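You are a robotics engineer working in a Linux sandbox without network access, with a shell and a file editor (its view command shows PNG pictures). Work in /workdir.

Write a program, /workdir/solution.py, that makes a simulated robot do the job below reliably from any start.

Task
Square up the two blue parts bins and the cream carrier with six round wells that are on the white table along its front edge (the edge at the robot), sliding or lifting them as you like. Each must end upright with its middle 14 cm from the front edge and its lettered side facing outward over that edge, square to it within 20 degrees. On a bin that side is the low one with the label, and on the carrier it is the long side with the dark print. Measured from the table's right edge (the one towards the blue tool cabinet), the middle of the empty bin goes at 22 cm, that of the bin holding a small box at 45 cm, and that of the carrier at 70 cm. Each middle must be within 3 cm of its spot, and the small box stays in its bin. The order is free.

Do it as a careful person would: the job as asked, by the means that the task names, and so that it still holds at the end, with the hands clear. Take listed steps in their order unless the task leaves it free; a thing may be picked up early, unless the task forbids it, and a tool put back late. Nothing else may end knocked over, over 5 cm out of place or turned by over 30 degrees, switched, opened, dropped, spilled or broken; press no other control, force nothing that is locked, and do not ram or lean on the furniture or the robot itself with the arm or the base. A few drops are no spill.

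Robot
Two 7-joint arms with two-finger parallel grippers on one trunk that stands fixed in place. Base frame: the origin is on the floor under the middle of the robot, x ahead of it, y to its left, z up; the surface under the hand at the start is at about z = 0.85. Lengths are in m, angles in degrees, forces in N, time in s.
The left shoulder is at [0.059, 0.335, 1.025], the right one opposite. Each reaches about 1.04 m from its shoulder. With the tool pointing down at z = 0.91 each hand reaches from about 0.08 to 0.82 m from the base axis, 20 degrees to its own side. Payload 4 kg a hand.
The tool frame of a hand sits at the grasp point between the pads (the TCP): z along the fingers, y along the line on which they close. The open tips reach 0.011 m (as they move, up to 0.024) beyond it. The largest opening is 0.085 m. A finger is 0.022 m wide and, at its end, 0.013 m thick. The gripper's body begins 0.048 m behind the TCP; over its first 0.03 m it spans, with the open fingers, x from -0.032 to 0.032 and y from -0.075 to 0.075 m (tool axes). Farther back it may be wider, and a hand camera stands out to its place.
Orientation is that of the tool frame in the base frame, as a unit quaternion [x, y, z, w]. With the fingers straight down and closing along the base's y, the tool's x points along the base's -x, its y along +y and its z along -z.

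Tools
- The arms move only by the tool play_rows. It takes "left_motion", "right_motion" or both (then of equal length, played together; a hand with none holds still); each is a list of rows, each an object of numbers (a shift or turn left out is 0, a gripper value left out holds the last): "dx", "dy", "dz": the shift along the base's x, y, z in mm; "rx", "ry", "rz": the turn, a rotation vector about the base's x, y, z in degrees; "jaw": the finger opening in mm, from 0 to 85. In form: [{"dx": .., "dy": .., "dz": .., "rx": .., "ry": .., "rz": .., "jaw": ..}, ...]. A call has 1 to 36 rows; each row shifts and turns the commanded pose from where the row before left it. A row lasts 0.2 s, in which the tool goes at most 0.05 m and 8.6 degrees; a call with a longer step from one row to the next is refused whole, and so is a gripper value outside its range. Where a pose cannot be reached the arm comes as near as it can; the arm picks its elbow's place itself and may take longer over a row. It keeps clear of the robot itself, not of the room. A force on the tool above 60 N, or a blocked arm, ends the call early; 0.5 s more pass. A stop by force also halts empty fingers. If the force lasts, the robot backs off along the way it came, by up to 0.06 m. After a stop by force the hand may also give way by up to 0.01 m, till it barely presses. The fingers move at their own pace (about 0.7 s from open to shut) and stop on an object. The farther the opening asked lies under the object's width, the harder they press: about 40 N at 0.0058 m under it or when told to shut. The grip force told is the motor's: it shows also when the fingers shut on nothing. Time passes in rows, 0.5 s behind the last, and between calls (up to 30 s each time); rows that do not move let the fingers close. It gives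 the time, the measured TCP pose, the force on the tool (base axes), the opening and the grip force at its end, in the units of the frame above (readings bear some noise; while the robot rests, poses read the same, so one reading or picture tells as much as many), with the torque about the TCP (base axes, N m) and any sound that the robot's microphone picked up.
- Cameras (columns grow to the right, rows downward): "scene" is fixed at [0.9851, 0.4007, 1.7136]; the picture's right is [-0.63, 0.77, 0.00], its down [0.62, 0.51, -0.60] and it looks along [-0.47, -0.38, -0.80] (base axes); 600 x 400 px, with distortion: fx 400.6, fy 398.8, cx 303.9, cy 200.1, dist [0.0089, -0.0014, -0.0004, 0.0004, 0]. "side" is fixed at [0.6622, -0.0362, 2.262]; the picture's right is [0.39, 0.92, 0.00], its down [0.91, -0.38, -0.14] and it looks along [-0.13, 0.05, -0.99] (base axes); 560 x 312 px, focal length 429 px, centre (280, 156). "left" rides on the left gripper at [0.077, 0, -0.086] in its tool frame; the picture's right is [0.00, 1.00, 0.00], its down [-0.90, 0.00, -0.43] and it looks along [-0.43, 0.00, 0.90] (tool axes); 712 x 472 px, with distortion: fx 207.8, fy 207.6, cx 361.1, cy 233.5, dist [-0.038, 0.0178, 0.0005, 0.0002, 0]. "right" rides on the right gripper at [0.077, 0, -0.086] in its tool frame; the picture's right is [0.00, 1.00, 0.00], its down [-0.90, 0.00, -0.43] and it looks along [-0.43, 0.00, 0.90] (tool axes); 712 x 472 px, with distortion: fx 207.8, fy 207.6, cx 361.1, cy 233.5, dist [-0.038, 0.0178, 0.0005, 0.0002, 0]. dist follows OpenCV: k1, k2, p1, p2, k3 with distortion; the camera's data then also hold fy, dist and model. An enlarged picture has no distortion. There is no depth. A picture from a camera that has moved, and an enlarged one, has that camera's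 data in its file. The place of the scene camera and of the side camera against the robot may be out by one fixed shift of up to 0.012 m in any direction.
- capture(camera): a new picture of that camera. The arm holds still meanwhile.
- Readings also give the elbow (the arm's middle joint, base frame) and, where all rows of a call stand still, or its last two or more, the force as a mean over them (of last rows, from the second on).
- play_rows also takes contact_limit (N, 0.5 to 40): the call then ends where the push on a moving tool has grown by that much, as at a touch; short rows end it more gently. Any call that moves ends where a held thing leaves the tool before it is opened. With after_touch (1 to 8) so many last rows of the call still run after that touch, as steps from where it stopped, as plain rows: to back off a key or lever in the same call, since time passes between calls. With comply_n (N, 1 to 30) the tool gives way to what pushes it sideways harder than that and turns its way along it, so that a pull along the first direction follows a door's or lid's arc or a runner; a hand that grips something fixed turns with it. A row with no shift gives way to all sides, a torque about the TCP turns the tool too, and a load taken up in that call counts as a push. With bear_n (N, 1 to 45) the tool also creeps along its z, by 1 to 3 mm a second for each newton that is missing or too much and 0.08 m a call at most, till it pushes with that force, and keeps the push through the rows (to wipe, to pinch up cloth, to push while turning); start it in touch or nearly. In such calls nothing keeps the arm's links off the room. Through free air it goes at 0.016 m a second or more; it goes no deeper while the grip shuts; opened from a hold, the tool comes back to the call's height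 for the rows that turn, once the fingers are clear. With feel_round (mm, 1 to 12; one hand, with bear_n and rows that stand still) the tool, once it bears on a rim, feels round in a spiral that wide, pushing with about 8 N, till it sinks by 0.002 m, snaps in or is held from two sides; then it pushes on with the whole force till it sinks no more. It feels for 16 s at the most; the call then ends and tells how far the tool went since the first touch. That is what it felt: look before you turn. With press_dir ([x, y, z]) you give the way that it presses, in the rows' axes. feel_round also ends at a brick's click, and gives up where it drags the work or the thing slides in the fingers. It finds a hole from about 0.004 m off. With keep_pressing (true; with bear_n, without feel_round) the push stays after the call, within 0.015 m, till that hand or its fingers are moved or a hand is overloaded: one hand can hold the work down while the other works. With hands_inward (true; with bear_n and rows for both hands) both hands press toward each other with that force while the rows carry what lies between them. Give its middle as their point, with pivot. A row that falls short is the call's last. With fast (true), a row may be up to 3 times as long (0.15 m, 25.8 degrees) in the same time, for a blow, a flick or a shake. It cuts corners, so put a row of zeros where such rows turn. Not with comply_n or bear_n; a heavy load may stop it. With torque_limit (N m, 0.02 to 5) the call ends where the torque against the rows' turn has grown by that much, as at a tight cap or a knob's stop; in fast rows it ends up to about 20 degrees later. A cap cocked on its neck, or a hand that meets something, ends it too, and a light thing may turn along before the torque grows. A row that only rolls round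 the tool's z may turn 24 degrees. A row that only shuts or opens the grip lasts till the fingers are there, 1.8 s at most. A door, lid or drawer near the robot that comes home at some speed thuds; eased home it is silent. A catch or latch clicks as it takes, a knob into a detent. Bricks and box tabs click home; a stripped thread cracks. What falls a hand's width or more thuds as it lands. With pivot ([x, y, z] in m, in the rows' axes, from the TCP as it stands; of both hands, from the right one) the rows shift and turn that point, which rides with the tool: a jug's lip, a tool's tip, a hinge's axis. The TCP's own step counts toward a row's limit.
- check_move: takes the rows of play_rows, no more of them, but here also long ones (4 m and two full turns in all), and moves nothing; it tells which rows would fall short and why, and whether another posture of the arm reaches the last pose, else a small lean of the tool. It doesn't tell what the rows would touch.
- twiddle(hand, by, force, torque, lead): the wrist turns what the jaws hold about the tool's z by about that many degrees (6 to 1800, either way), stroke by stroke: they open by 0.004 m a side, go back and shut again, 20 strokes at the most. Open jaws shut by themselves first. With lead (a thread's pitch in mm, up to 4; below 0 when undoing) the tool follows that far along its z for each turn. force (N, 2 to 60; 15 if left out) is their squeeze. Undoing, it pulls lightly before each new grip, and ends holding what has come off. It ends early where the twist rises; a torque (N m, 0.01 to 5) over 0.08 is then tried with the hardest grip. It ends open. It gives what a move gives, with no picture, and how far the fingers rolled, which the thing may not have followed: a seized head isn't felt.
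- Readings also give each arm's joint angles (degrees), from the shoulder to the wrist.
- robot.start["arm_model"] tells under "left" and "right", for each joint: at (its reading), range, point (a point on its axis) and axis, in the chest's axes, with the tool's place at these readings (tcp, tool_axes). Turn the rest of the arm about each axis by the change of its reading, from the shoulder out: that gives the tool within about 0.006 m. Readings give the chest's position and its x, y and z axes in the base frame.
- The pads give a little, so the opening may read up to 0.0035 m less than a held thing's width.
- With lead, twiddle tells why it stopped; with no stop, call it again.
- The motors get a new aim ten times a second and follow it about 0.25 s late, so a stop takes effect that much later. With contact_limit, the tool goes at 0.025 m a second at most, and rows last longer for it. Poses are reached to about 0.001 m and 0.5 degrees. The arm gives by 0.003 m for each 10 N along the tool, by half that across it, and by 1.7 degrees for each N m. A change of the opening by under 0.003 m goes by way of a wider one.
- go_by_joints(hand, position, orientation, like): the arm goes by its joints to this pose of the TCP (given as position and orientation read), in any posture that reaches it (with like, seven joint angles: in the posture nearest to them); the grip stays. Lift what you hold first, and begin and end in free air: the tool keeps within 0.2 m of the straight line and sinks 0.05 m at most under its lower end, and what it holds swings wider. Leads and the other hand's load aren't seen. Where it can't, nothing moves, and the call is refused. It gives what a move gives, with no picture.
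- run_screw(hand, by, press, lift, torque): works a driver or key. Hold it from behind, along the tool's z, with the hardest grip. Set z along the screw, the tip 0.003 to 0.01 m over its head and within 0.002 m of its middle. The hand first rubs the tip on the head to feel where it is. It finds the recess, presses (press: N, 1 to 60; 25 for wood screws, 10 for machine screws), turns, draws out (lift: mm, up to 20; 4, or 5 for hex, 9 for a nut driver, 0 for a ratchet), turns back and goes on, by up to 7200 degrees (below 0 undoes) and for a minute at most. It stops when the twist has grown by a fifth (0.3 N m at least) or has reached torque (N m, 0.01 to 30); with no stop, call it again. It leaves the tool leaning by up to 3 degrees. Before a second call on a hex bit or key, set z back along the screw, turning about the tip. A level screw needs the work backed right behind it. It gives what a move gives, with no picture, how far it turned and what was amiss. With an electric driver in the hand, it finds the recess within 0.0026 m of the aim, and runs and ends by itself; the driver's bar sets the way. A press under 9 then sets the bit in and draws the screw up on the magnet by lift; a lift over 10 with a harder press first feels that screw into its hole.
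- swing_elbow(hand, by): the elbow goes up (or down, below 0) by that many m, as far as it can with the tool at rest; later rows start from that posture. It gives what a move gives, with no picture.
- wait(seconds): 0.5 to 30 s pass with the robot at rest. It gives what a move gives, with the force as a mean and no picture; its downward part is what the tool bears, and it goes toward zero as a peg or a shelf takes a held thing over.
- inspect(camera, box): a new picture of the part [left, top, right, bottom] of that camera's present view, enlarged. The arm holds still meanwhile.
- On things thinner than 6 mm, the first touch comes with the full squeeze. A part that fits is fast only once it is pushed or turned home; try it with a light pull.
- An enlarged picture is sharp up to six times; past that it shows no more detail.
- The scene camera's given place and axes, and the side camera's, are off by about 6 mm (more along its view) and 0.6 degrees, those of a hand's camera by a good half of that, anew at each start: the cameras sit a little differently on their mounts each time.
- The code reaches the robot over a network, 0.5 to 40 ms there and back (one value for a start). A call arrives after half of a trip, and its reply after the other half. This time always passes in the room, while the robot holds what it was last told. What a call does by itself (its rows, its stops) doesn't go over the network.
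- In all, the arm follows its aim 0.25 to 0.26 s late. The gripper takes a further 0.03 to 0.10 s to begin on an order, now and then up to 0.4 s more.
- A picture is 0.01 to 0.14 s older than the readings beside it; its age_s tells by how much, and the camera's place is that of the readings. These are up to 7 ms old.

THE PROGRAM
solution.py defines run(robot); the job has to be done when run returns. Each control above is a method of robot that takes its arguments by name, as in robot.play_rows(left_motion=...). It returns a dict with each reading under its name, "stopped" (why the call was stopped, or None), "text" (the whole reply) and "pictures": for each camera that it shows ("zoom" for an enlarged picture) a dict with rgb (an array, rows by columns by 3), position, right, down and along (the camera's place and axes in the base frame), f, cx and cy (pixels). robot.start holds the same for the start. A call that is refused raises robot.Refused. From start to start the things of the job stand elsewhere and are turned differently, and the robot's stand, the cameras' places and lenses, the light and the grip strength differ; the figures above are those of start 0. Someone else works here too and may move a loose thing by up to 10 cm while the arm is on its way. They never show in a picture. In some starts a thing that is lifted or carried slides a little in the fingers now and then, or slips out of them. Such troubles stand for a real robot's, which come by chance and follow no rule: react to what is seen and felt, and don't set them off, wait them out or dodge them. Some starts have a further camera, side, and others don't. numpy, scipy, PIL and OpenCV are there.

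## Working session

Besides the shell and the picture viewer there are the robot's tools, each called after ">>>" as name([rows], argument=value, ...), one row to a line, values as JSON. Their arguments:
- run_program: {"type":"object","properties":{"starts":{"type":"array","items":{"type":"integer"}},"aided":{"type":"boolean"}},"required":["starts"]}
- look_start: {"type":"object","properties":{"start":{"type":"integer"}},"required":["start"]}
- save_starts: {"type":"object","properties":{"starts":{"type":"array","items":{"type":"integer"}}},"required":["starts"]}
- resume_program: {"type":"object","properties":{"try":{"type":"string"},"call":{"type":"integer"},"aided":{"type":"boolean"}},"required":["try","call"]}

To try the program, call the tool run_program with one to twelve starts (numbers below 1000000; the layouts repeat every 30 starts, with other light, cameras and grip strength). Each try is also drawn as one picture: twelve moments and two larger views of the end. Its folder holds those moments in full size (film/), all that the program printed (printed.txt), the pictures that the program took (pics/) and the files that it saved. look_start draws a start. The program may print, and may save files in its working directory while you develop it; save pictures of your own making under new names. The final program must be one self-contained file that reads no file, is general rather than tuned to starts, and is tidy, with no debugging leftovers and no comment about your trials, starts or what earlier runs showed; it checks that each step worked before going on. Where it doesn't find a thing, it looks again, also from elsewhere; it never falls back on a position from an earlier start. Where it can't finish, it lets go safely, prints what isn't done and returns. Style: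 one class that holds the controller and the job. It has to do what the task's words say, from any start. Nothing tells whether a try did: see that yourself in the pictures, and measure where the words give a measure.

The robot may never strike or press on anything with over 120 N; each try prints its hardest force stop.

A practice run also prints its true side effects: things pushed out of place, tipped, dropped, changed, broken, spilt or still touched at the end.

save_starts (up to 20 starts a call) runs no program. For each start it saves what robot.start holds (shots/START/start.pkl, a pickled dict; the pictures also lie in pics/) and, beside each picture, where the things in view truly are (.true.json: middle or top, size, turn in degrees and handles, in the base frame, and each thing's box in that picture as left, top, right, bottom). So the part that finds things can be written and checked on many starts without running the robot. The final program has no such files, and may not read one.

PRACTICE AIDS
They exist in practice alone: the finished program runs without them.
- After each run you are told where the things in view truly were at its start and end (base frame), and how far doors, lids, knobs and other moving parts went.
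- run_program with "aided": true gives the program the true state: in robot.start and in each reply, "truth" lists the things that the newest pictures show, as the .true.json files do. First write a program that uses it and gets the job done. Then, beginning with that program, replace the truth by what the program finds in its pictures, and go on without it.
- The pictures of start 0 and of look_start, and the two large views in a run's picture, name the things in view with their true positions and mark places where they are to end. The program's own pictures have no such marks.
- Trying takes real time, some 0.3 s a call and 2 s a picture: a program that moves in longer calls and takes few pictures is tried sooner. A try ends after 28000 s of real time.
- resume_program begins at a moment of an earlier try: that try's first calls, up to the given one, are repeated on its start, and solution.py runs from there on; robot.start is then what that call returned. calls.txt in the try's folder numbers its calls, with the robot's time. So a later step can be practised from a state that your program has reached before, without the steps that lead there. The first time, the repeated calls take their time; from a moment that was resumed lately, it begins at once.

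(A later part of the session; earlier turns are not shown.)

```bash
cd /workdir; cat > dev/list.py <<'E'
import pickle,json,glob,os,numpy as np
for s in sorted(int(x) for x in os.listdir('shots')):
    d=pickle.load(open(f'shots/{s}/start.pkl','rb'))
    th={}
    for f in glob.glob(f'shots/{s}/pics/*.true.json'):
        for t in json.load(open(f))['things']:
            th[(t['name'],tuple(t.get('centre',t.get('top'))))]=t
    print(s,list(d['pictures'])[3:],d['left_position'],d['right_position'], d['pictures']['scene']['position'],d['pictures']['scene']['f'], d['pictures']['left']['f'], d['pictures']['side']['position'])
    o=''
    for k in sorted(th):
        t=th[k]
        if 'black' in k[0] or 'screw box' in k[0]: continue
        o+=f"  {t['name'][:9]} {k[1][:2]} {t.get('yaw')}"
        if 'size' not in t: o+=str(t)
    print(o)
E
python3 dev/list.py | tail -46
cat > dev/mont.py <<'E'
import pickle,sys,numpy as np,cv2
cam=sys.argv[1]; ss=[int(x) for x in sys.argv[2:]]
ims=[pickle.load(open(f'shots/{s}/start.pkl','rb'))['pictures'][cam]['rgb'].copy() for s in ss]
for i,s in zip(ims,ss): cv2.putText(i,str(s),(5,25),0,0.8,(255,255,0),2)
while len(ims)%3: ims.append(ims[0]*0)
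m=np.vstack([np.hstack(ims[i:i+3]) for i in range(0,len(ims),3)])
cv2.imwrite('dev/m.png',m[:,:,::-1])
E
python3 dev/mont.py scene 1 2 3 4 5 6 7 8 9 10 11 12
```

```text
17 ['side'] [0.426, 0.1732, 1.0966] [0.4133, -0.202, 1.1238] [1.0512 0.4474 1.5731] 458.7 207.8 [0.5388 0.0122 1.94  ]
  blue part (0.564, -0.055) -40.0  blue part (0.611, -0.351) -65.0  cylinder  (0.654, 0.285) -40.0
18 ['side'] [0.4669, 0.2781, 1.0981] [0.4131, -0.2023, 1.0901] [ 1.0127 -0.4955  2.046 ] 497.8 207.8 [ 0.401  -0.0214  1.9624]
  blue part (0.514, -0.055) -40.0  blue part (0.6, -0.291) -25.0  cylinder  (0.618, 0.364) -40.0  emergency (0.587, 0.686) None{'name': 'emergency stop button', 'centre': [0.587, 0.686, 0.995], 'handles': [[0.587, 0.686, 0.996]], 'moves': 'slides', 'axis': [0.24, -0.28, -0.93], 'now': 0.0, 'shut_open': [0.0, 0.005], 'box': [681, 298, 737, 336]}  white tab (0.953, 0.257) -90.0
19 ['side'] [0.4409, 0.1308, 1.1344] [0.3535, -0.1284, 1.1536] [1.1311 0.2564 1.7336] 423.6 207.8 [ 0.6976 -0.2482  1.9311]
  blue part (0.614, -0.105) -40.0  blue part (0.688, -0.347) -66.0  cylinder  (0.701, 0.356) -40.0  white tab (1.053, 0.207) -90.0
20 ['side'] [0.4263, 0.1723, 1.1371] [0.4336, -0.1529, 1.1214] [1.1779 0.1909 1.6175] 466.8 207.8 [ 0.6766 -0.0733  2.2838]
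  blue part (0.564, -0.055) -40.0  blue part (0.64, -0.347) 180.0  cylinder  (0.665, 0.335) -40.0  white tab (1.003, 0.257) -90.0
21 ['side'] [0.4006, 0.2257, 1.1393] [0.4334, -0.1535, 1.1015] [ 0.9504 -0.2704  1.7124] 402.9 207.8 [0.5498 0.4076 1.8996]
  blue part (0.514, -0.055) -40.0  blue part (0.591, -0.271) 7.0  cylinder  (0.556, 0.401) -40.0  white tab (0.952, 0.258) -90.0
22 ['side'] [0.4469, 0.1082, 1.0875] [0.5051, -0.349, 1.07] [1.0608 0.1047 1.6727] 465.6 207.8 [ 0.7345 -0.0166  2.2622]
  blue part (0.514, -0.105) -40.0  blue part (0.596, -0.384) -68.0  cylinder  (0.574, 0.222) -40.0
23 ['side'] [0.4226, 0.1811, 1.1497] [0.4156, -0.1966, 1.1396] [ 1.0773 -0.5455  2.0123] 510.9 207.8 [0.7586 0.0487 1.9294]
  blue part (0.564, -0.055) -40.0  blue part (0.612, -0.305) 48.0  cylinder  (0.659, 0.385) -40.0  white tab (1.003, 0.257) -90.0
24 ['side'] [0.4361, 0.1456, 1.0749] [0.4364, -0.1447, 1.059] [0.7918 0.5349 1.7735] 395.4 207.8 [ 0.6769 -0.1214  1.955 ]
  blue part (0.614, -0.055) -40.0  blue part (0.725, -0.317) 38.0  cylinder  (0.722, 0.315) -40.0  white tab (1.053, 0.257) -90.0
25 ['side'] [0.4156, 0.1972, 1.1489] [0.4454, -0.1135, 1.1338] [1.2495 0.1523 1.5998] 495.0 207.8 [0.69   0.059  2.2898]
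  blue part (0.614, -0.005) -40.0  blue part (0.696, -0.241) -66.0  cylinder  (0.694, 0.369) -40.0  white tab (1.053, 0.307) -90.0
26 ['side'] [0.4077, 0.2129, 1.0985] [0.4488, -0.1001, 1.1149] [ 0.881  -0.338   1.7417] 373.5 207.8 [-0.0176  0.1952  2.219 ]
  blue part (0.514, -0.005) -40.0  blue part (0.548, -0.298) -123.0  cylinder  (0.591, 0.369) -40.0  white tab (0.953, 0.307) -90.0
27 ['side'] [0.4124, 0.2035, 1.1199] [0.4949, -0.2247, 1.0672] [ 1.0624 -0.4161  1.7023] 371.6 207.8 [0.5032 0.1051 1.9766]
  blue part (0.614, -0.055) -40.0  blue part (0.712, -0.355) 161.0  cylinder  (0.652, 0.312) -40.0  white tab (1.053, 0.257) -90.0
28 ['side'] [0.4264, 0.1725, 1.1058] [0.4341, -0.1515, 1.1086] [ 1.1426 -0.3175  1.5257] 488.3 207.8 [0.5365 0.1838 1.9298]
  blue part (0.564, -0.055) -40.0  blue part (0.606, -0.283) -163.0  cylinder  (0.62, 0.354) -40.0  white tab (1.003, 0.257) -90.0
29 ['side'] [0.3567, 0.1189, 1.1643] [0.3834, -0.2545, 1.1575] [ 0.7837 -0.5148  1.697 ] 349.7 207.8 [ 0.4431 -0.3799  2.2137]
  blue part (0.564, -0.105) -40.0  blue part (0.598, -0.334) -108.0  cylinder  (0.59, 0.216) -40.0  white tab (1.003, 0.207) -90.0
30 ['side'] [0.3547, 0.1252, 1.1549] [0.3543, -0.1266, 1.1509] [ 1.1324 -0.0038  1.6866] 480.5 207.8 [0.5032 0.1197 1.9195]
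  blue part (0.614, -0.055) -40.0  blue part (0.647, -0.293) -178.0  cylinder  (0.697, 0.353) -40.0  white tab (1.052, 0.258) -90.0
31 ['side'] [0.45, 0.305, 1.0603] [0.3556, -0.1222, 1.1586] [ 0.9321 -0.2842  1.7059] 403.1 207.8 [0.8066 0.4112 2.2131]
  blue part (0.564, -0.005) -40.0  blue part (0.582, -0.236) -80.0  cylinder  (0.626, 0.444) -40.0  white tab (1.003, 0.307) -90.0
32 ['side'] [0.4049, 0.2176, 1.1369] [0.4416, -0.1284, 1.0767] [ 1.1821 -0.0858  1.6385] 508.2 207.8 [0.894  0.3486 2.2134]
  blue part (0.564, -0.055) -40.0  blue part (0.627, -0.307) -29.0  cylinder  (0.622, 0.366) -40.0
33 ['side'] [0.4771, 0.2598, 1.0841] [0.4266, -0.1714, 1.1113] [ 0.955  -0.4836  1.6355] 366.8 207.8 [0.7474 0.1761 1.8961]
  blue part (0.564, -0.005) -40.0  blue part (0.671, -0.309) 177.0  cylinder  (0.639, 0.314) -40.0  white tab (1.003, 0.307) -90.0
34 ['side'] [0.3633, 0.0973, 1.1634] [0.4024, -0.2226, 1.164] [1.4348 0.4973 1.7171] 534.1 207.8 [0.7036 0.2503 1.8912]
  blue part (0.564, -0.105) -40.0  blue part (0.607, -0.384) 125.0  cylinder  (0.664, 0.297) -40.0
35 ['side'] [0.4127, 0.2031, 1.1076] [0.4397, -0.134, 1.0576] [ 1.1658 -0.371   1.4464] 506.3 207.8 [0.7938 0.2233 1.886 ]
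  blue part (0.614, -0.005) -40.0  blue part (0.675, -0.213) 177.0  cylinder  (0.712, 0.426) -40.0
36 ['side'] [0.4026, 0.2222, 1.1539] [0.3697, -0.0683, 1.1387] [1.1803 0.3396 1.5399] 510.1 207.8 [0.5602 0.1491 1.9324]
  blue part (0.564, -0.005) -40.0  blue part (0.656, -0.218) -80.0  cylinder  (0.598, 0.363) -40.0
37 ['side'] [0.417, 0.194, 1.1408] [0.4273, -0.1695, 1.0582] [0.8516 0.4504 1.7891] 413.3 207.8 [ 0.7567 -0.2098  1.924 ]
  blue part (0.614, -0.105) -40.0  blue part (0.646, -0.366) -33.0  cylinder  (0.638, 0.335) -40.0  white tab (1.053, 0.207) -90.0
38 ['side'] [0.4684, 0.2759, 1.0923] [0.4425, -0.1242, 1.125] [ 0.5564 -0.7609  1.5073] 442.1 207.8 [ 0.5524 -0.0533  2.3189]
  blue part (0.564, -0.055) -40.0  blue part (0.641, -0.28) -129.0  cylinder  (0.634, 0.377) -40.0  white tab (1.003, 0.257) -90.0
39 ['side'] [0.4064, 0.2152, 1.1116] [0.3627, -0.1006, 1.1575] [0.9438 0.4327 1.6933] 432.9 207.8 [ 0.6473 -0.0453  1.9202]
  blue part (0.514, -0.055) -40.0  blue part (0.561, -0.277) -66.0  cylinder  (0.562, 0.371) -40.0  white tab (0.953, 0.257) -90.0
```

View /workdir/dev/m.png

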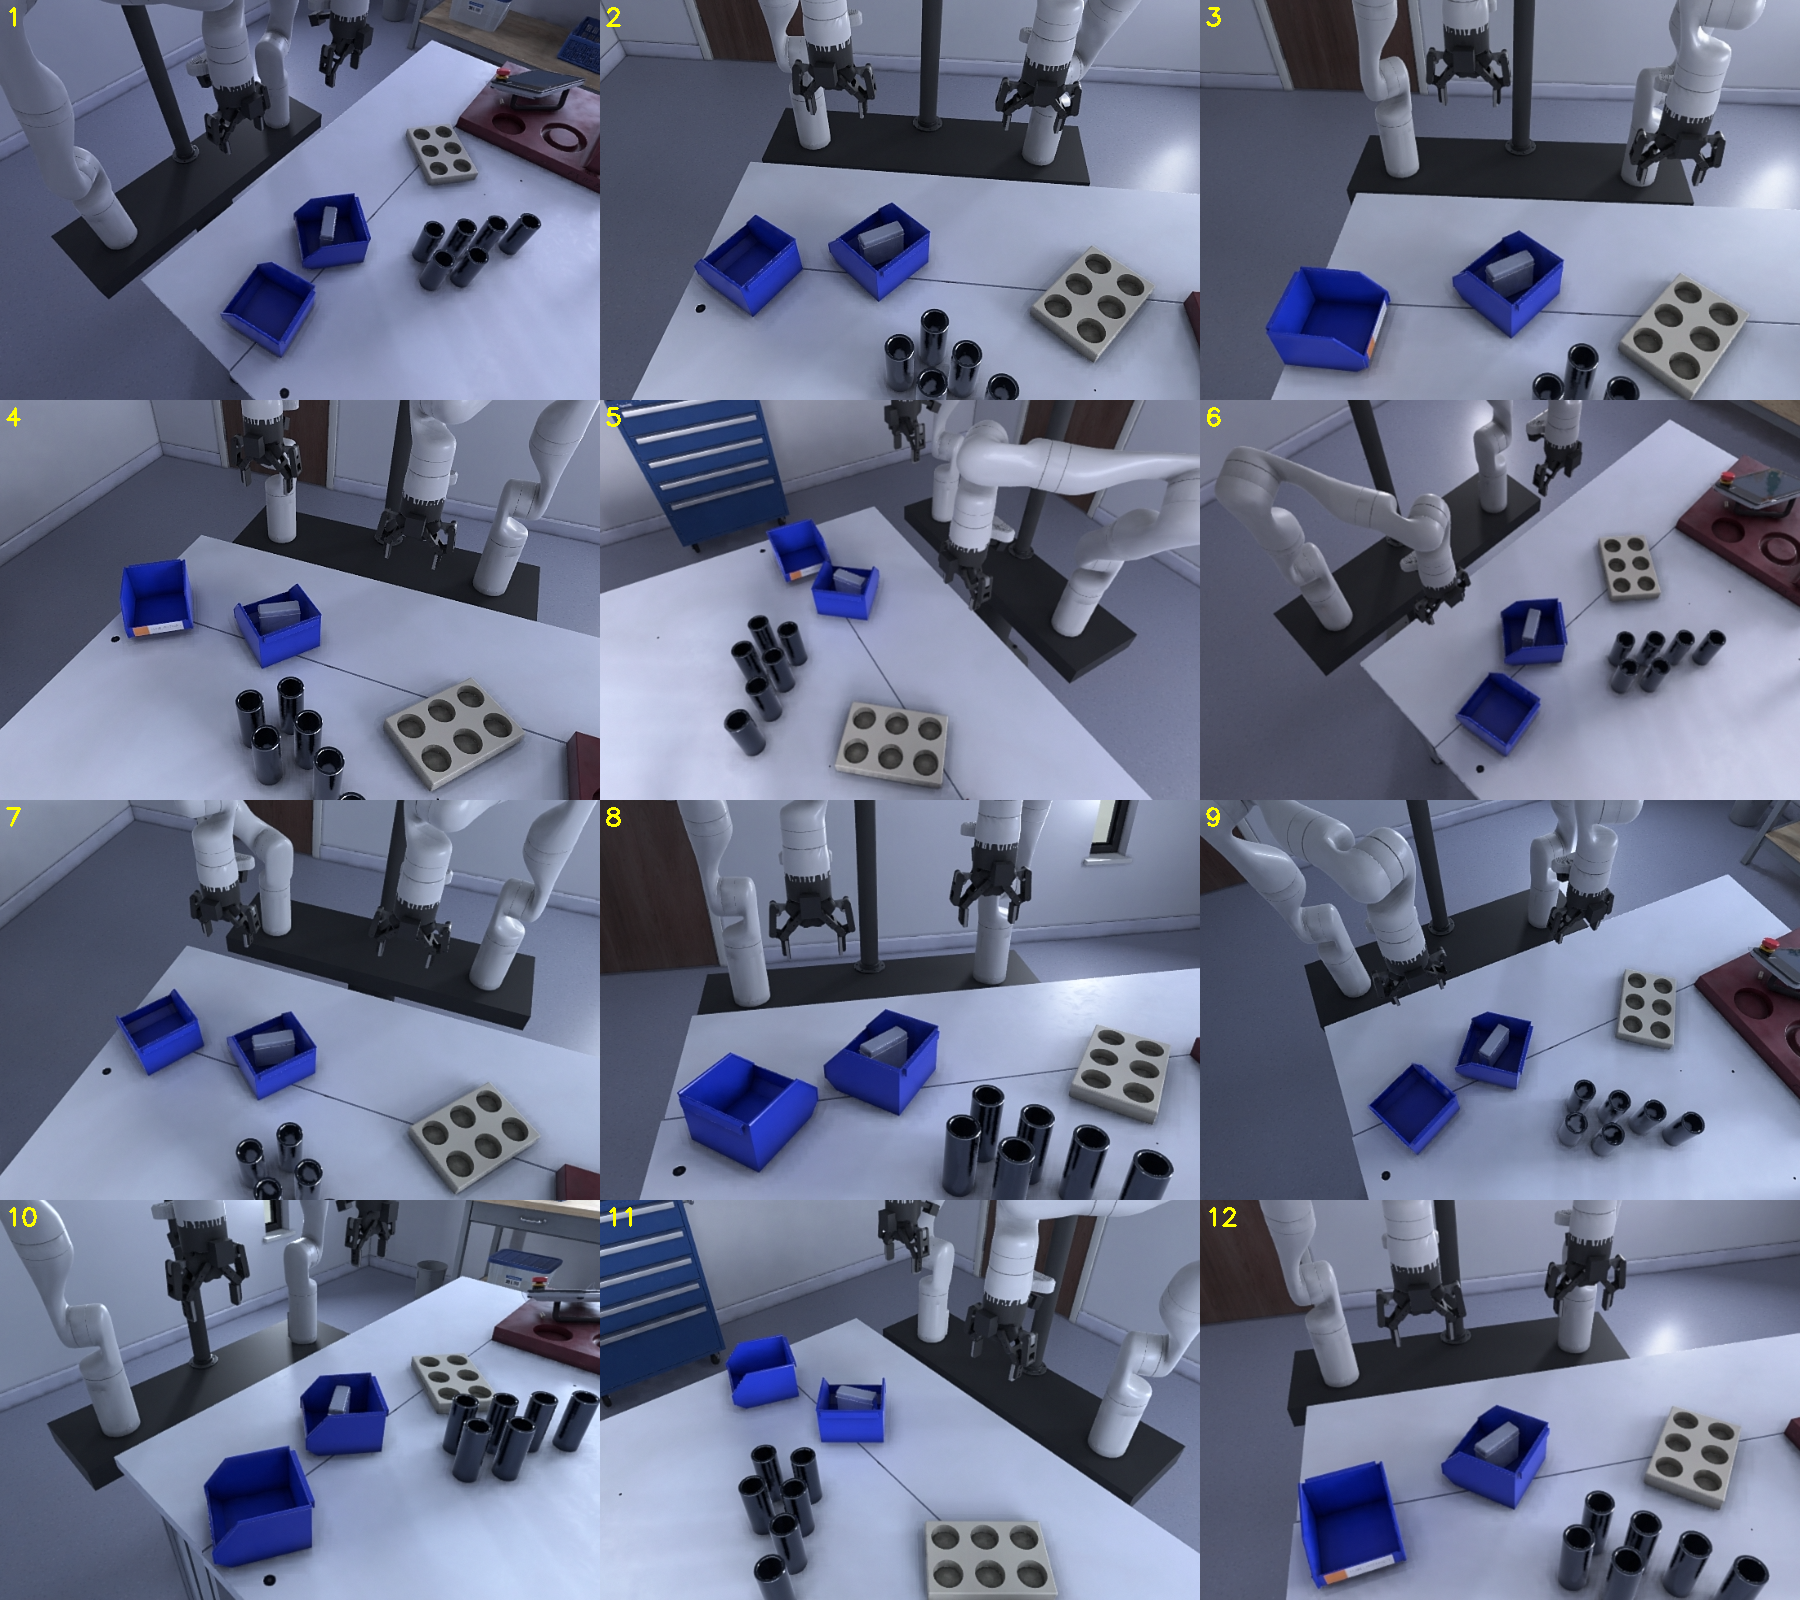

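```bash
cd /workdir; cat > solution.py <<'E'
import numpy as np, pickle
from scipy.spatial.transform import Rotation as R
def run(robot):
    st={'r':robot.start}
    def pose(h): return np.array(st['r'][h+'_position']),R.from_quat(st['r'][h+'_orientation'])
    def move(h,p,rot,jaw=None):
        p0,r0=pose(h); d=(np.array(p)-p0)*1000; rv=np.degrees((rot*r0.inv()).as_rotvec())
        n=int(max(1,np.ceil(np.linalg.norm(d)/40),np.ceil(np.linalg.norm(rv)/8)))
        row=dict(zip(['dx','dy','dz','rx','ry','rz'],map(float,np.r_[d,rv]/n)))
        if jaw is not None: row['jaw']=jaw
        st['r']=robot.play_rows(**{h+'_motion':[row]*n})
        print(st['r']['text']); print(list(st['r'].keys()), list(st['r'].get('pictures',{}).keys()))
    def ori(yaw,pitch=0): return R.from_euler('z',yaw,degrees=True)*R.from_euler('y',pitch,degrees=True)*R.from_quat([0,1,0,0])
    log=[]
    def cap(h,box=None):
        r=robot.capture(camera=h); log.append(r); print(r['text'][:200], list(r['pictures']))
        if box:
            r=robot.inspect(camera=h,box=box); log.append(r); print(r['text'], {k:(v if k!='rgb' else v.shape) for k,v in r['pictures']['zoom'].items()})
    print(robot.start['truth'])
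    move('right',[0.55,-0.17,1.15],ori(0)); cap('right',[200,60,520,300])
    move('right',[0.62,-0.29,1.05],ori(0)); cap('right',[200,60,520,300])
    move('right',[0.60,-0.06,1.05],ori(0)); cap('right',[200,60,520,300])
    move('right',[0.45,-0.2,1.15],ori(0))
    move('left',[0.68,0.35,1.02],ori(0)); cap('left',[200,60,520,300])
    move('left',[0.55,0.35,1.0],ori(0,-25)); cap('left',[200,60,520,300])
    r=robot.inspect(camera='scene',box=[130,120,310,270]); log.append(r)
    r=robot.inspect(camera='side',box=[160,160,320,290]); log.append(r)
    pickle.dump(log,open('log.pkl','wb'))
E
```

```text
(no output)
```

>>> run_program(starts=[0], aided=true)

```text
start 0: the program ran to its end; ended at 11 s after 18 calls; force stops 0; side effects: none; picture: runs/003_start0/film.png
truly, at the start (base frame, m): blue parts bin middle [0.614, -0.055, 0.899], turned -40.0 degrees; white table top [1.052, 0.258, 0.85], turned -90.0 degrees; blue parts bin middle [0.647, -0.293, 0.899], turned -178.0 degrees; cylinder carrier middle [0.697, 0.353, 0.865], turned -40.0 degrees; small screw box middle [0.605, -0.053, 0.894], turned -58.0 degrees
truly, at the end (base frame, m): blue parts bin middle [0.614, -0.055, 0.899], turned -40.0 degrees; white table top [1.052, 0.258, 0.85], turned -90.0 degrees; blue parts bin middle [0.647, -0.293, 0.899], turned -178.0 degrees; cylinder carrier middle [0.697, 0.353, 0.865], turned -40.0 degrees; small screw box middle [0.605, -0.053, 0.894], turned -58.0 degrees; emergency stop button middle [0.687, 0.686, 0.995], slid to 0.0 (shut 0.0, open 0.005); wooden dowel middle [0.723, 0.69, 0.899], turned -55.0 degrees; black cylinder middle [0.81, 0.067, 0.909], turned 21.0 degrees; black cylinder middle [0.86, 0.12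, 0.909], turned -16.0 degrees; black cylinder middle [0.909, 0.174, 0.909], turned -53.0 degrees; loose front film margin middle [0.683, 0.761, 0.922], turned to 0.1 degrees (shut -100.0, open 100.0); black cylinder middle [0.963, 0.228, 0.909], turned -90.0 degrees
truly, parts that move: emergency stop button slides from 0 (shut) to 5 (open) mm: 0 at the start, 0 to 0 on the way, 0 at the end; loose front film margin turns from -100 (shut) to 100 (open) degrees: 0.1 at the start, 0.1 to 0.1 on the way, 0.1 at the end; loose back film margin turns from -100 (shut) to 100 (open) degrees: -0 at the start, -0 to -0 on the way, -0 at the end
_elbow: [0.185, -0.3655, 1.4254]
left joints allow a turn about the tool's z of: [0.0, -360.0]
chest position: [-0.0, 0.0, 1.0249]
chest axes: [[1.0, 0.0, 0.0], [0.0, 1.0, 0.0], [0.0, 0.0, 1.0]]
['stopped', 'text', 'time', 'left_position', 'left_orientation', 'left_force', 'left_ft_torque', 'left_finger_gap', 'left_gripper_force', 'left_joint angles', 'left_elbow', 'right_position', 'right_orientation', 'right_force', 'right_ft_torque', 'right_finger_gap', 'right_gripper_force', 'right_joint angles', 'right_elbow', "left joints allow a turn about the tool's z of", 'chest position', 'chest axes', 'truth', 'pictures'] []
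taken ['left']
1.94 times; it has an f, cx and cy of its own {'position': array([0.6037, 0.35  , 1.1066]), 'right': array([ 0.0014,  1.    , -0.0014]), 'down': array([ 9.038e-01, -7.000e-04,  4.280e-01]), 'along': array([ 0.428 , -0.0019, -0.9038]), 'f': 402.5, 'cx': 358.3, 'cy': 343.4, 'age_s': 0.041, 'rgb': (475, 712, 3)}
time: 10.9
left_position: [0.5491, 0.3511, 1.0003]
left_orientation: [-0.002, 0.976, 0.003, 0.219]
left_force: [-1.2, 0.0, -0.7]
left_ft_torque: [0.0, 0.01, 0.04]
left_finger_gap: 0.0851
left_gripper_force: 0.0
left_joint angles: [-49.0, 21.7, -60.5, 106.9, 34.2, 40.5, 152.1]
left_elbow: [0.1526, 0.449, 1.4183]
right_position: [0.4486, -0.1996, 1.1496]
right_orientation: [-0.001, 1.0, 0.0, 0.0]
right_force: [-0.8, 0.6, 0.1]
right_ft_torque: [-0.01, 0.0, 0.01]
right_finger_gap: 0.0852
right_gripper_force: 0.1
right_joint angles: [-13.4, 18.6, -47.5, 71.1, 13.7, 95.9, 148.9]
right_elbow: [0.1862, -0.3677, 1.4256]
left joints allow a turn about the tool's z of: [50.0, -360.0]
chest position: [-0.0, 0.0, 1.0249]
chest axes: [[1.0, 0.0001, 0.0], [-0.0001, 1.0, 0.0], [0.0, 0.0, 1.0]]
['stopped', 'text', 'time', 'left_position', 'left_orientation', 'left_force', 'left_ft_torque', 'left_finger_gap', 'left_gripper_force', 'left_joint angles', 'left_elbow', 'right_position', 'right_orientation', 'right_force', 'right_ft_torque', 'right_finger_gap', 'right_gripper_force', 'right_joint angles', 'right_elbow', "left joints allow a turn about the tool's z of", 'chest position', 'chest axes', 'truth', 'pictures'] []
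taken ['left']
1.94 times; it has an f, cx and cy of its own {'position': array([0.4424, 0.3514, 1.0459]), 'right': array([-0.0045,  1.    ,  0.0039]), 'down': array([ 6.321e-01, -1.000e-04,  7.749e-01]), 'along': array([ 0.7749,  0.006 , -0.6321]), 'f': 402.5, 'cx': 358.3, 'cy': 343.4, 'age_s': 0.017, 'rgb': (475, 712, 3)}
```

```bash
cd /workdir; ls -R runs/003_start0 | head -70; cat runs/003_start0/calls.txt; head -60 runs/003_start0/printed.txt
```

```text
runs/003_start0:
calls.txt
film
film.png
log.pkl
pics
printed.txt
solution.py

runs/003_start0/film:
00_0s.png
01_0s.png
02_0s.png
03_7s.png
04_7s.png
05_7s.png
06_7s.png
07_7s.png
08_7s.png
09_11s.png
10_11s.png
11_11s.png

runs/003_start0/pics:
000_left.json
000_left.png
000_right.json
000_right.png
000_scene.json
000_scene.png
000_side.json
000_side.png
002_right.json
002_right.png
003_zoom.json
003_zoom.png
005_right.json
005_right.png
006_zoom.json
006_zoom.png
008_right.json
008_right.png
009_zoom.json
009_zoom.png
013_left.json
013_left.png
014_zoom.json
014_zoom.png
016_left.json
016_left.png
017_zoom.json
017_zoom.png
018_zoom.json
018_zoom.png
019_zoom.json
019_zoom.png
1 1.4 s play_rows
2 1.4 s capture
3 1.5 s inspect
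4 3.0 s play_rows
5 3.0 s capture
6 3.0 s inspect
7 4.8 s play_rows
8 4.8 s capture
9 4.8 s inspect
10 6.6 s play_rows
11 8.9 s play_rows
12 8.9 s capture
13 9.0 s inspect
14 10.9 s play_rows
15 10.9 s capture
16 10.9 s inspect
17 11.0 s inspect
18 11.0 s inspect
[{'name': 'blue parts bin', 'centre': [0.614, -0.055, 0.899], 'size': [0.14, 0.158, 0.098], 'yaw': -40.0, 'tilt': 0, 'foot_top_z': [0.85, 0.948]}, {'name': 'white table', 'top': [1.052, 0.258, 0.85], 'size': [1.361, 1.405], 'yaw': -90.0}, {'name': 'blue parts bin', 'centre': [0.647, -0.293, 0.899], 'size': [0.138, 0.158, 0.098], 'yaw': -178.0, 'tilt': 0, 'foot_top_z': [0.85, 0.948]}, {'name': 'cylinder carrier', 'centre': [0.697, 0.353, 0.865], 'size': [0.21, 0.14, 0.03], 'yaw': -40.0, 'tilt': 0, 'foot_top_z': [0.85, 0.88]}, {'name': 'small screw box', 'centre': [0.605, -0.053, 0.894], 'size': [0.088, 0.03, 0.082], 'yaw': -58.0, 'tilt': 0, 'foot_top_z': [0.853, 0.935]}]
time: 1.4
left_position: [0.4119, 0.2043, 1.1356]
left_orientation: [0.0, 1.0, 0.0, 0.0]
left_force: [-0.6, 0.0, 0.5]
left_ft_torque: [0.01, 0.0, -0.04]
left_finger_gap: 0.0851
left_gripper_force: 0.0
left_joint angles: [-9.3, 10.7, -36.1, 80.3, 6.3, 91.0, 153.8]
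left_elbow: [0.1326, 0.3502, 1.4363]
right_position: [0.5486, -0.169, 1.1499]
right_orientation: [-0.001, 1.0, 0.001, -0.002]
right_force: [-0.3, 0.0, -1.5]
right_ft_torque: [-0.05, -0.04, -0.02]
right_finger_gap: 0.0852
right_gripper_force: 0.0
right_joint angles: [0.2, 34.9, -44.7, 46.5, 24.5, 105.6, 147.8]
right_elbow: [0.2966, -0.3363, 1.3701]
right joints allow a turn about the tool's z of: [350.0, -30.0]
chest position: [-0.0001, 0.0001, 1.0249]
chest axes: [[1.0, 0.0, 0.0001], [0.0, 1.0, -0.0001], [-0.0001, 0.0001, 1.0]]
['stopped', 'text', 'time', 'left_position', 'left_orientation', 'left_force', 'left_ft_torque', 'left_finger_gap', 'left_gripper_force', 'left_joint angles', 'left_elbow', 'right_position', 'right_orientation', 'right_force', 'right_ft_torque', 'right_finger_gap', 'right_gripper_force', 'right_joint angles', 'right_elbow', "right joints allow a turn about the tool's z of", 'chest position', 'chest axes', 'truth', 'pictures'] []
taken ['right']
1.94 times; it has an f, cx and cy of its own {'position': array([ 0.4711, -0.1693,  1.2354]), 'right': array([-6.e-04,  1.e+00,  9.e-04]), 'down': array([9.035e-01, 2.000e-04, 4.286e-01]), 'along': array([ 0.4286,  0.0011, -0.9035]), 'f': 402.5, 'cx': 358.3, 'cy': 343.4, 'age_s': 0.037, 'rgb': (475, 712, 3)}
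time: 3.0
left_position: [0.4121, 0.2042, 1.1356]
left_orientation: [0.0, 1.0, 0.0, 0.0]
left_force: [-0.1, 0.6, 0.4]
left_ft_torque: [0.02, 0.04, -0.02]
left_finger_gap: 0.0851
left_gripper_force: 0.0
left_joint angles: [-9.3, 10.7, -36.1, 80.3, 6.3, 90.9, 153.9]
left_elbow: [0.1326, 0.3502, 1.4363]
right_position: [0.6219, -0.2917, 1.0492]
right_orientation: [-0.001, 1.0, 0.001, -0.001]
right_force: [0.1, 0.1, -0.5]
right_ft_torque: [-0.04, -0.03, 0.0]
right_finger_gap: 0.0852
right_gripper_force: 0.0
right_joint angles: [-13.8, 42.0, -43.0, 53.5, 27.1, 92.9, 160.5]
right_elbow: [0.3295, -0.4043, 1.344]
right joints allow a turn about the tool's z of: [360.0, -20.0]
chest position: [-0.0, 0.0, 1.0249]
chest axes: [[1.0, 0.0, 0.0], [0.0, 1.0, 0.0], [0.0, 0.0, 1.0]]
['stopped', 'text', 'time', 'left_position', 'left_orientation', 'left_force', 'left_ft_torque', 'left_finger_gap', 'left_gripper_force', 'left_joint angles', 'left_elbow', 'right_position', 'right_orientation', 'right_force', 'right_ft_torque', 'right_finger_gap', 'right_gripper_force', 'right_joint angles', 'right_elbow', "right joints allow a turn about the tool's z of", 'chest position', 'chest axes', 'truth', 'pictures'] []
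taken ['right']
1.94 times; it has an f, cx and cy of its own {'position': array([ 0.544 , -0.2923,  1.1351]), 'right': array([-7.0e-04,  1.0e+00,  1.5e-03]), 'down': array([0.9033, 0.    , 0.429 ]), 'along': array([ 0.429 ,  0.0016, -0.9033]), 'f': 402.5, 'cx': 358.3, 'cy': 343.4, 'age_s': 0.023, 'rgb': (475, 712, 3)}
time: 4.8
left_position: [0.4121, 0.2041, 1.1356]
left_orientation: [0.0, 1.0, 0.0, 0.0]
left_force: [0.8, 0.0, 0.4]
left_ft_torque: [-0.01, -0.03, 0.03]
left_finger_gap: 0.0851
left_gripper_force: 0.2
left_joint angles: [-9.3, 10.8, -36.1, 80.3, 6.3, 91.0, 153.8]
left_elbow: [0.1326, 0.3502, 1.4363]
right_position: [0.5993, -0.06, 1.051]
right_orientation: [0.001, 1.0, -0.003, 0.002]
right_force: [0.7, -1.4, 0.4]
right_ft_torque: [0.05, 0.06, -0.02]
```

View /workdir/runs/003_start0/film.png

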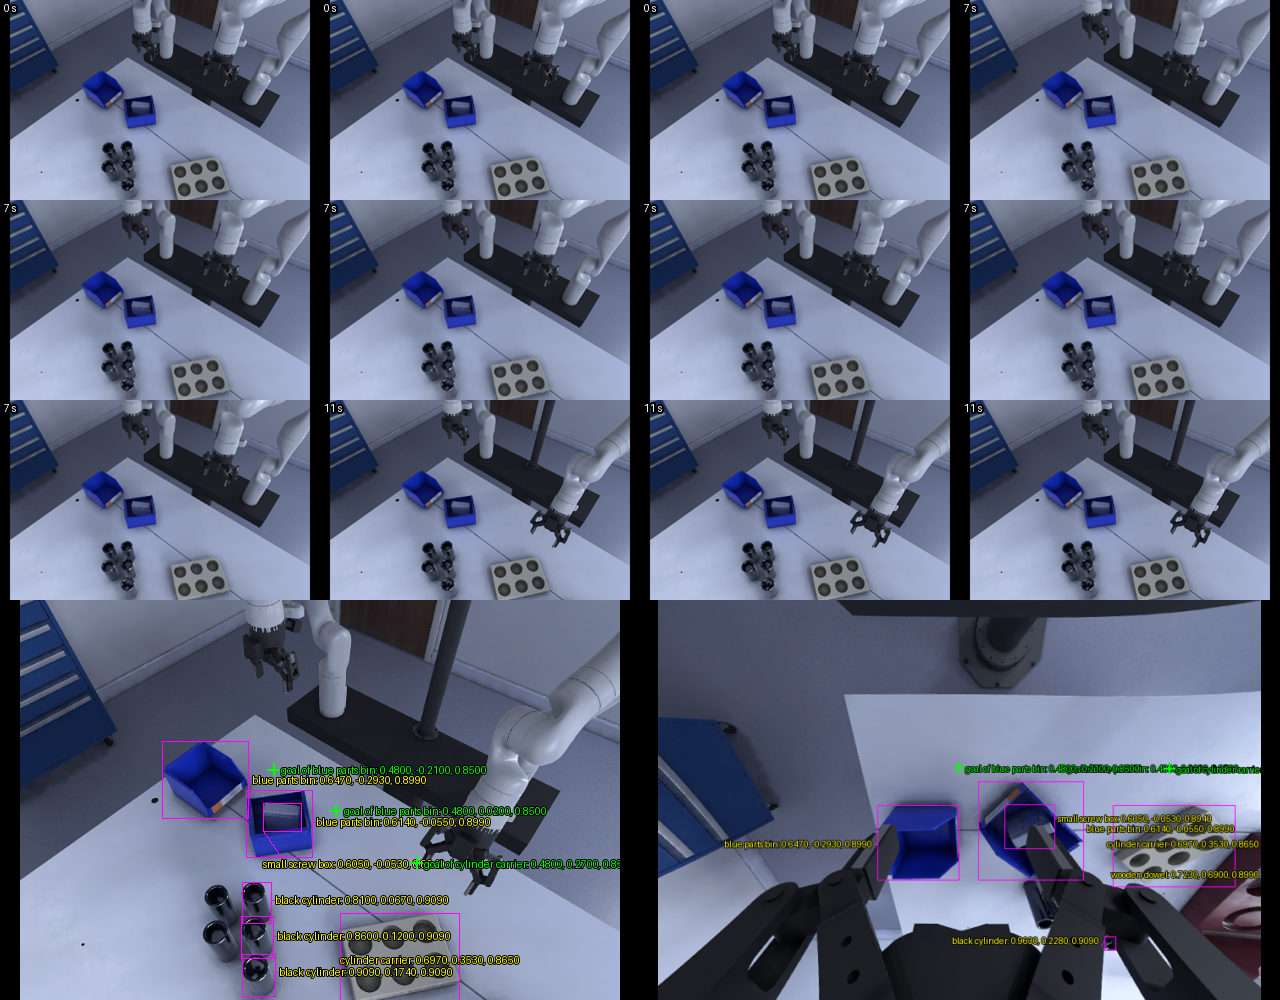

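```bash
cd /workdir; cat > dev/m2.py <<'E'
import sys,cv2,numpy as np
out=sys.argv[1]; n=int(sys.argv[2]); ims=[cv2.imread(f) for f in sys.argv[3:]]
H=max(i.shape[0] for i in ims); W=max(i.shape[1] for i in ims)
ims=[cv2.copyMakeBorder(i,0,H-i.shape[0],0,W-i.shape[1],cv2.BORDER_CONSTANT) for i in ims]
for i,f in zip(ims,sys.argv[3:]): cv2.putText(i,f.split('/')[-1],(5,18),0,0.55,(0,255,255),1)
while len(ims)%n: ims.append(ims[0]*0)
cv2.imwrite(out,np.vstack([np.hstack(ims[i:i+n]) for i in range(0,len(ims),n)]))
E
P=runs/003_start0/pics; python3 dev/m2.py dev/m.png 2 $P/002_right.png $P/003_zoom.png $P/005_right.png $P/006_zoom.png $P/008_right.png $P/009_zoom.png;  python3 dev/m2.py dev/m1.png 2 $P/013_left.png $P/014_zoom.png $P/016_left.png $P/017_zoom.png $P/018_zoom.png $P/019_zoom.png
```

```text
(no output)
```

View /workdir/dev/m.png

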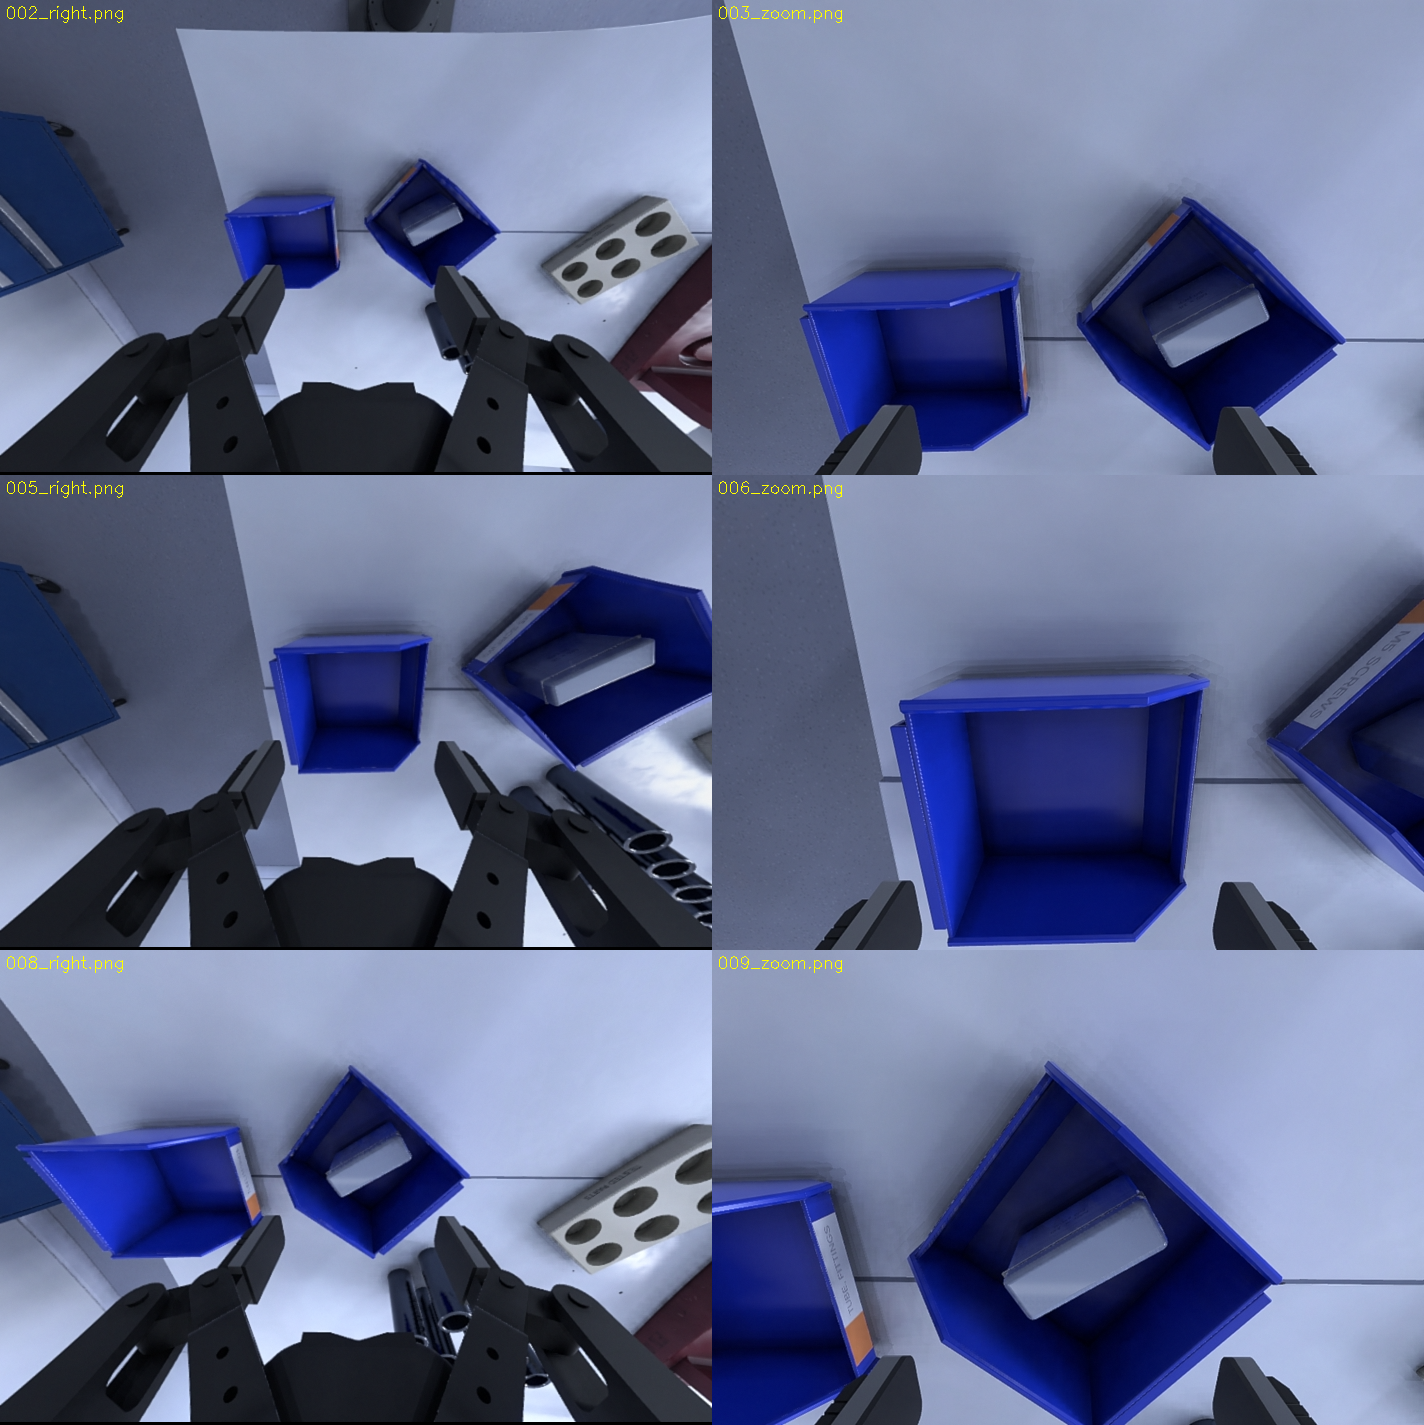

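View /workdir/dev/m1.png

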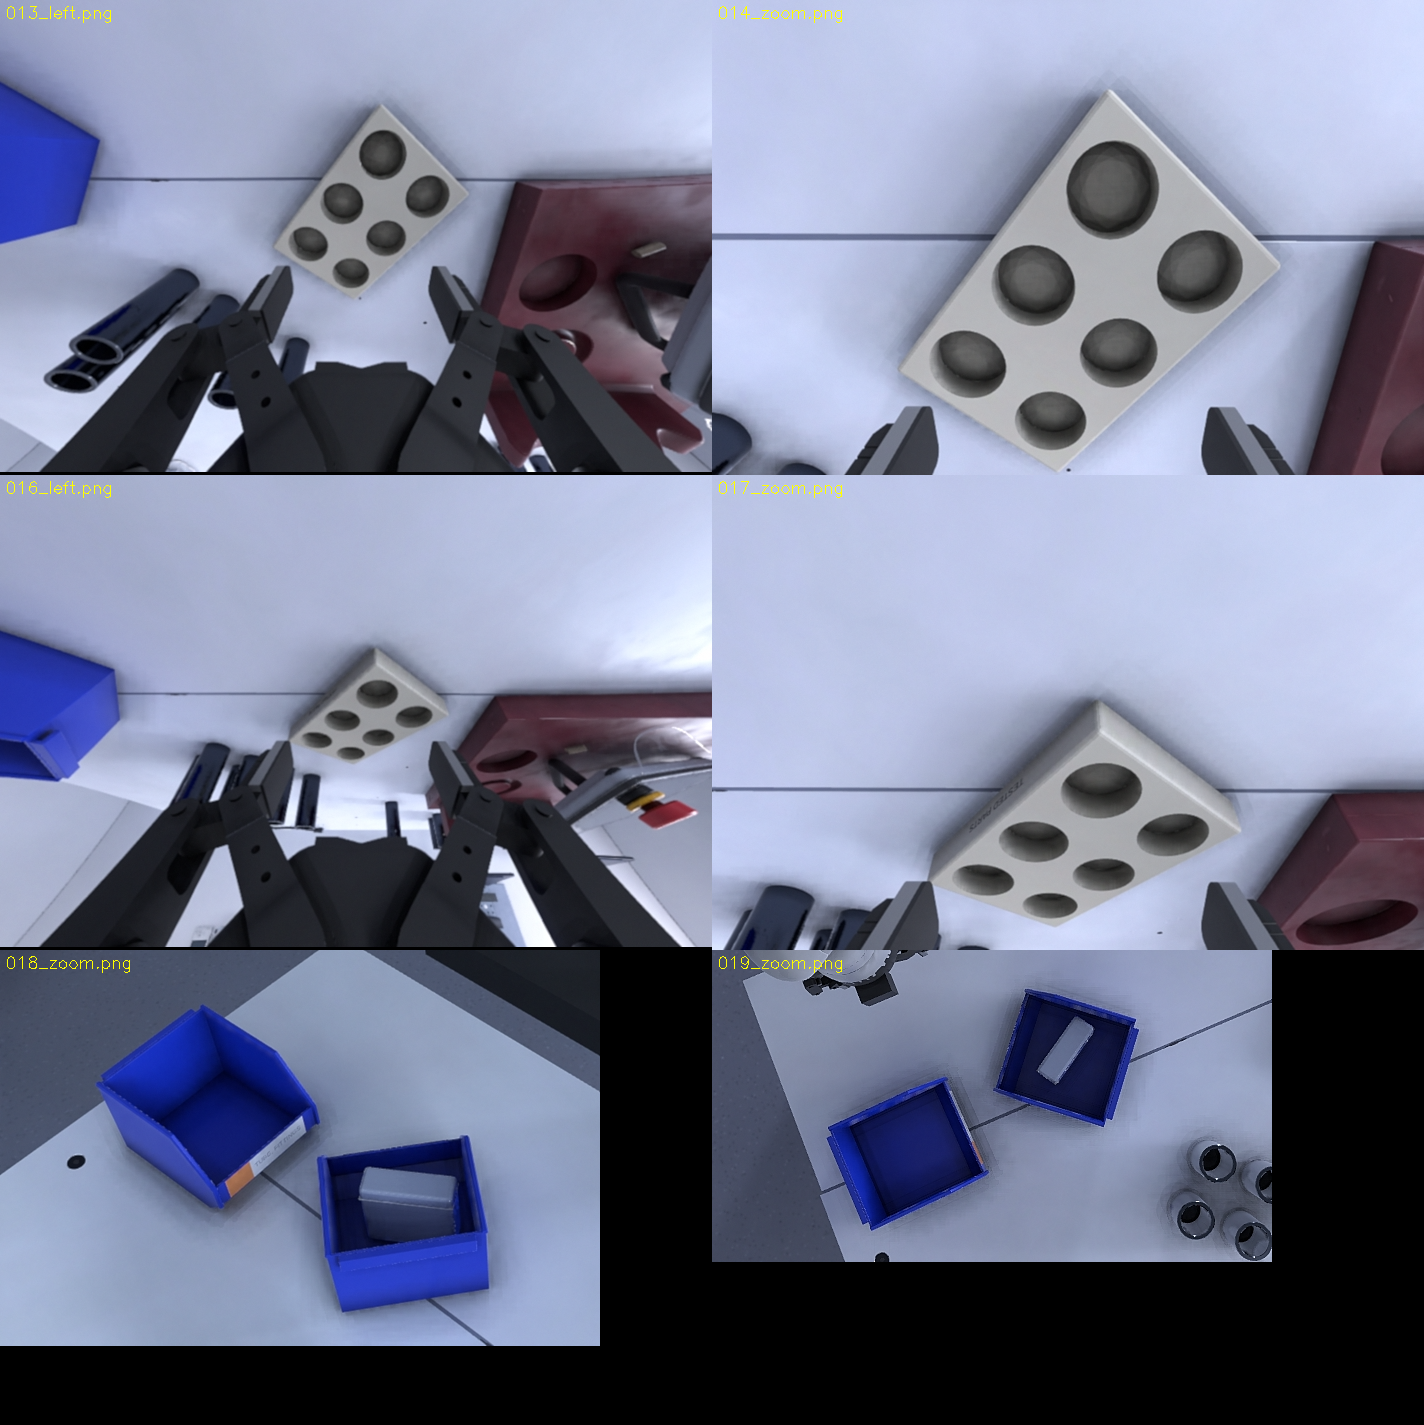

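```bash
cd /workdir; cat > solution.py <<'E'
import numpy as np, pickle
from scipy.spatial.transform import Rotation as R
def run(robot):
    st={'r':robot.start}
    def pose(h): return np.array(st['r'][h+'_position']),R.from_quat(st['r'][h+'_orientation'])
    yaws={'left':0,'right':0}
    def ori(yaw,pitch=0): return R.from_euler('z',yaw,degrees=True)*R.from_euler('y',pitch,degrees=True)*R.from_quat([0,1,0,0])
    def move(h,p,yaw,pitch=0,jaw=None):
        p0,r0=pose(h); d=(np.array(p)-p0)*1000
        n=int(max(1,np.ceil(np.linalg.norm(d)/40),np.ceil((abs(yaw-yaws[h])+25)/7.5)))
        rows=[]; prev=r0
        f0=(R.from_euler('z',-yaws[h],degrees=True)*r0*R.from_quat([0,1,0,0]).inv()).as_euler('xyz',degrees=True)[1]
        for i in range(1,n+1):
            rr=ori(yaws[h]+(yaw-yaws[h])*i/n,f0+(pitch-f0)*i/n)
            rv=np.degrees((rr*prev.inv()).as_rotvec()); prev=rr
            row=dict(zip(['dx','dy','dz','rx','ry','rz'],map(float,np.r_[d/n,rv])))
            if jaw is not None: row['jaw']=jaw
            rows.append(row)
        yaws[h]=yaw
        rows+=[{},{}]
        for i in range(0,len(rows),36):
            st['r']=robot.play_rows(**{h+'_motion':rows[i:i+36]})
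        print(h,p,yaw,pitch,st['r']['stopped'],st['r'][h+'_position'],st['r'][h+'_orientation'],st['r'][h+'_joint angles'])
    log=[]
    def cap(h,box=None):
        r=robot.capture(camera=h); r['at']=st['r']; log.append(r)
        if box:
            r=robot.inspect(camera=h,box=box); r['at']=st['r']; log.append(r)
    T=robot.start['truth']
    bins=[t for t in T if 'bin' in t['name']]; bins.sort(key=lambda t:t['centre'][1])
    e=np.array(bins[0]['centre']); b=np.array(bins[1]['centre']); c=np.array([t for t in T if 'carrier' in t['name']][0]['centre'])
    Z=[220,90,500,276]
    move('left',[0.55,0.30,1.2],0); cap('left')
    move('right',[0.55,-0.2,1.2],0); cap('right')
    move('right',[e[0],e[1],1.10],0); cap('right',Z)
    move('right',[e[0]-0.14,e[1],1.02],0,-25); cap('right',Z)
    move('right',[e[0],e[1],1.10],-90); cap('right',Z)
    move('right',[e[0],e[1]+0.13,1.05],-90,-20); cap('right',Z)
    move('right',[e[0],e[1],1.10],-180); cap('right',Z)
    move('right',[e[0],e[1],1.10],-270); cap('right',Z)
    move('right',[e[0],e[1]-0.14,1.03],-270,-25); cap('right',Z)
    move('right',[b[0],b[1],1.10],-180); cap('right',Z)
    move('right',[b[0],b[1],1.10],-40); cap('right',Z)
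    move('right',[0.4,-0.25,1.2],0,jaw=40); cap('right',[250,200,470,346])
    move('left',[c[0],c[1],1.05],0); cap('left',Z)
    move('left',[c[0]-0.10,c[1]-0.12,1.0],50,-20); cap('left',Z)
    move('left',[c[0],c[1],1.05],140); cap('left',Z)
    move('left',[c[0],c[1],1.05],230); cap('left',Z)
    move('left',[b[0],b[1],1.10],50); cap('left',Z)
    print(robot.check_move(left_motion=[{'dx':-100,'rz':-200},{'dx':-100,'rz':-100}]))
    print(robot.check_move(left_motion=[{'dx':-100,'rz':20}]))
    print(robot.check_move(left_motion=[{'dx':500,'rz':20}]))
    pickle.dump((robot.start,log),open('log.pkl','wb'))
E
```

```text
(no output)
```

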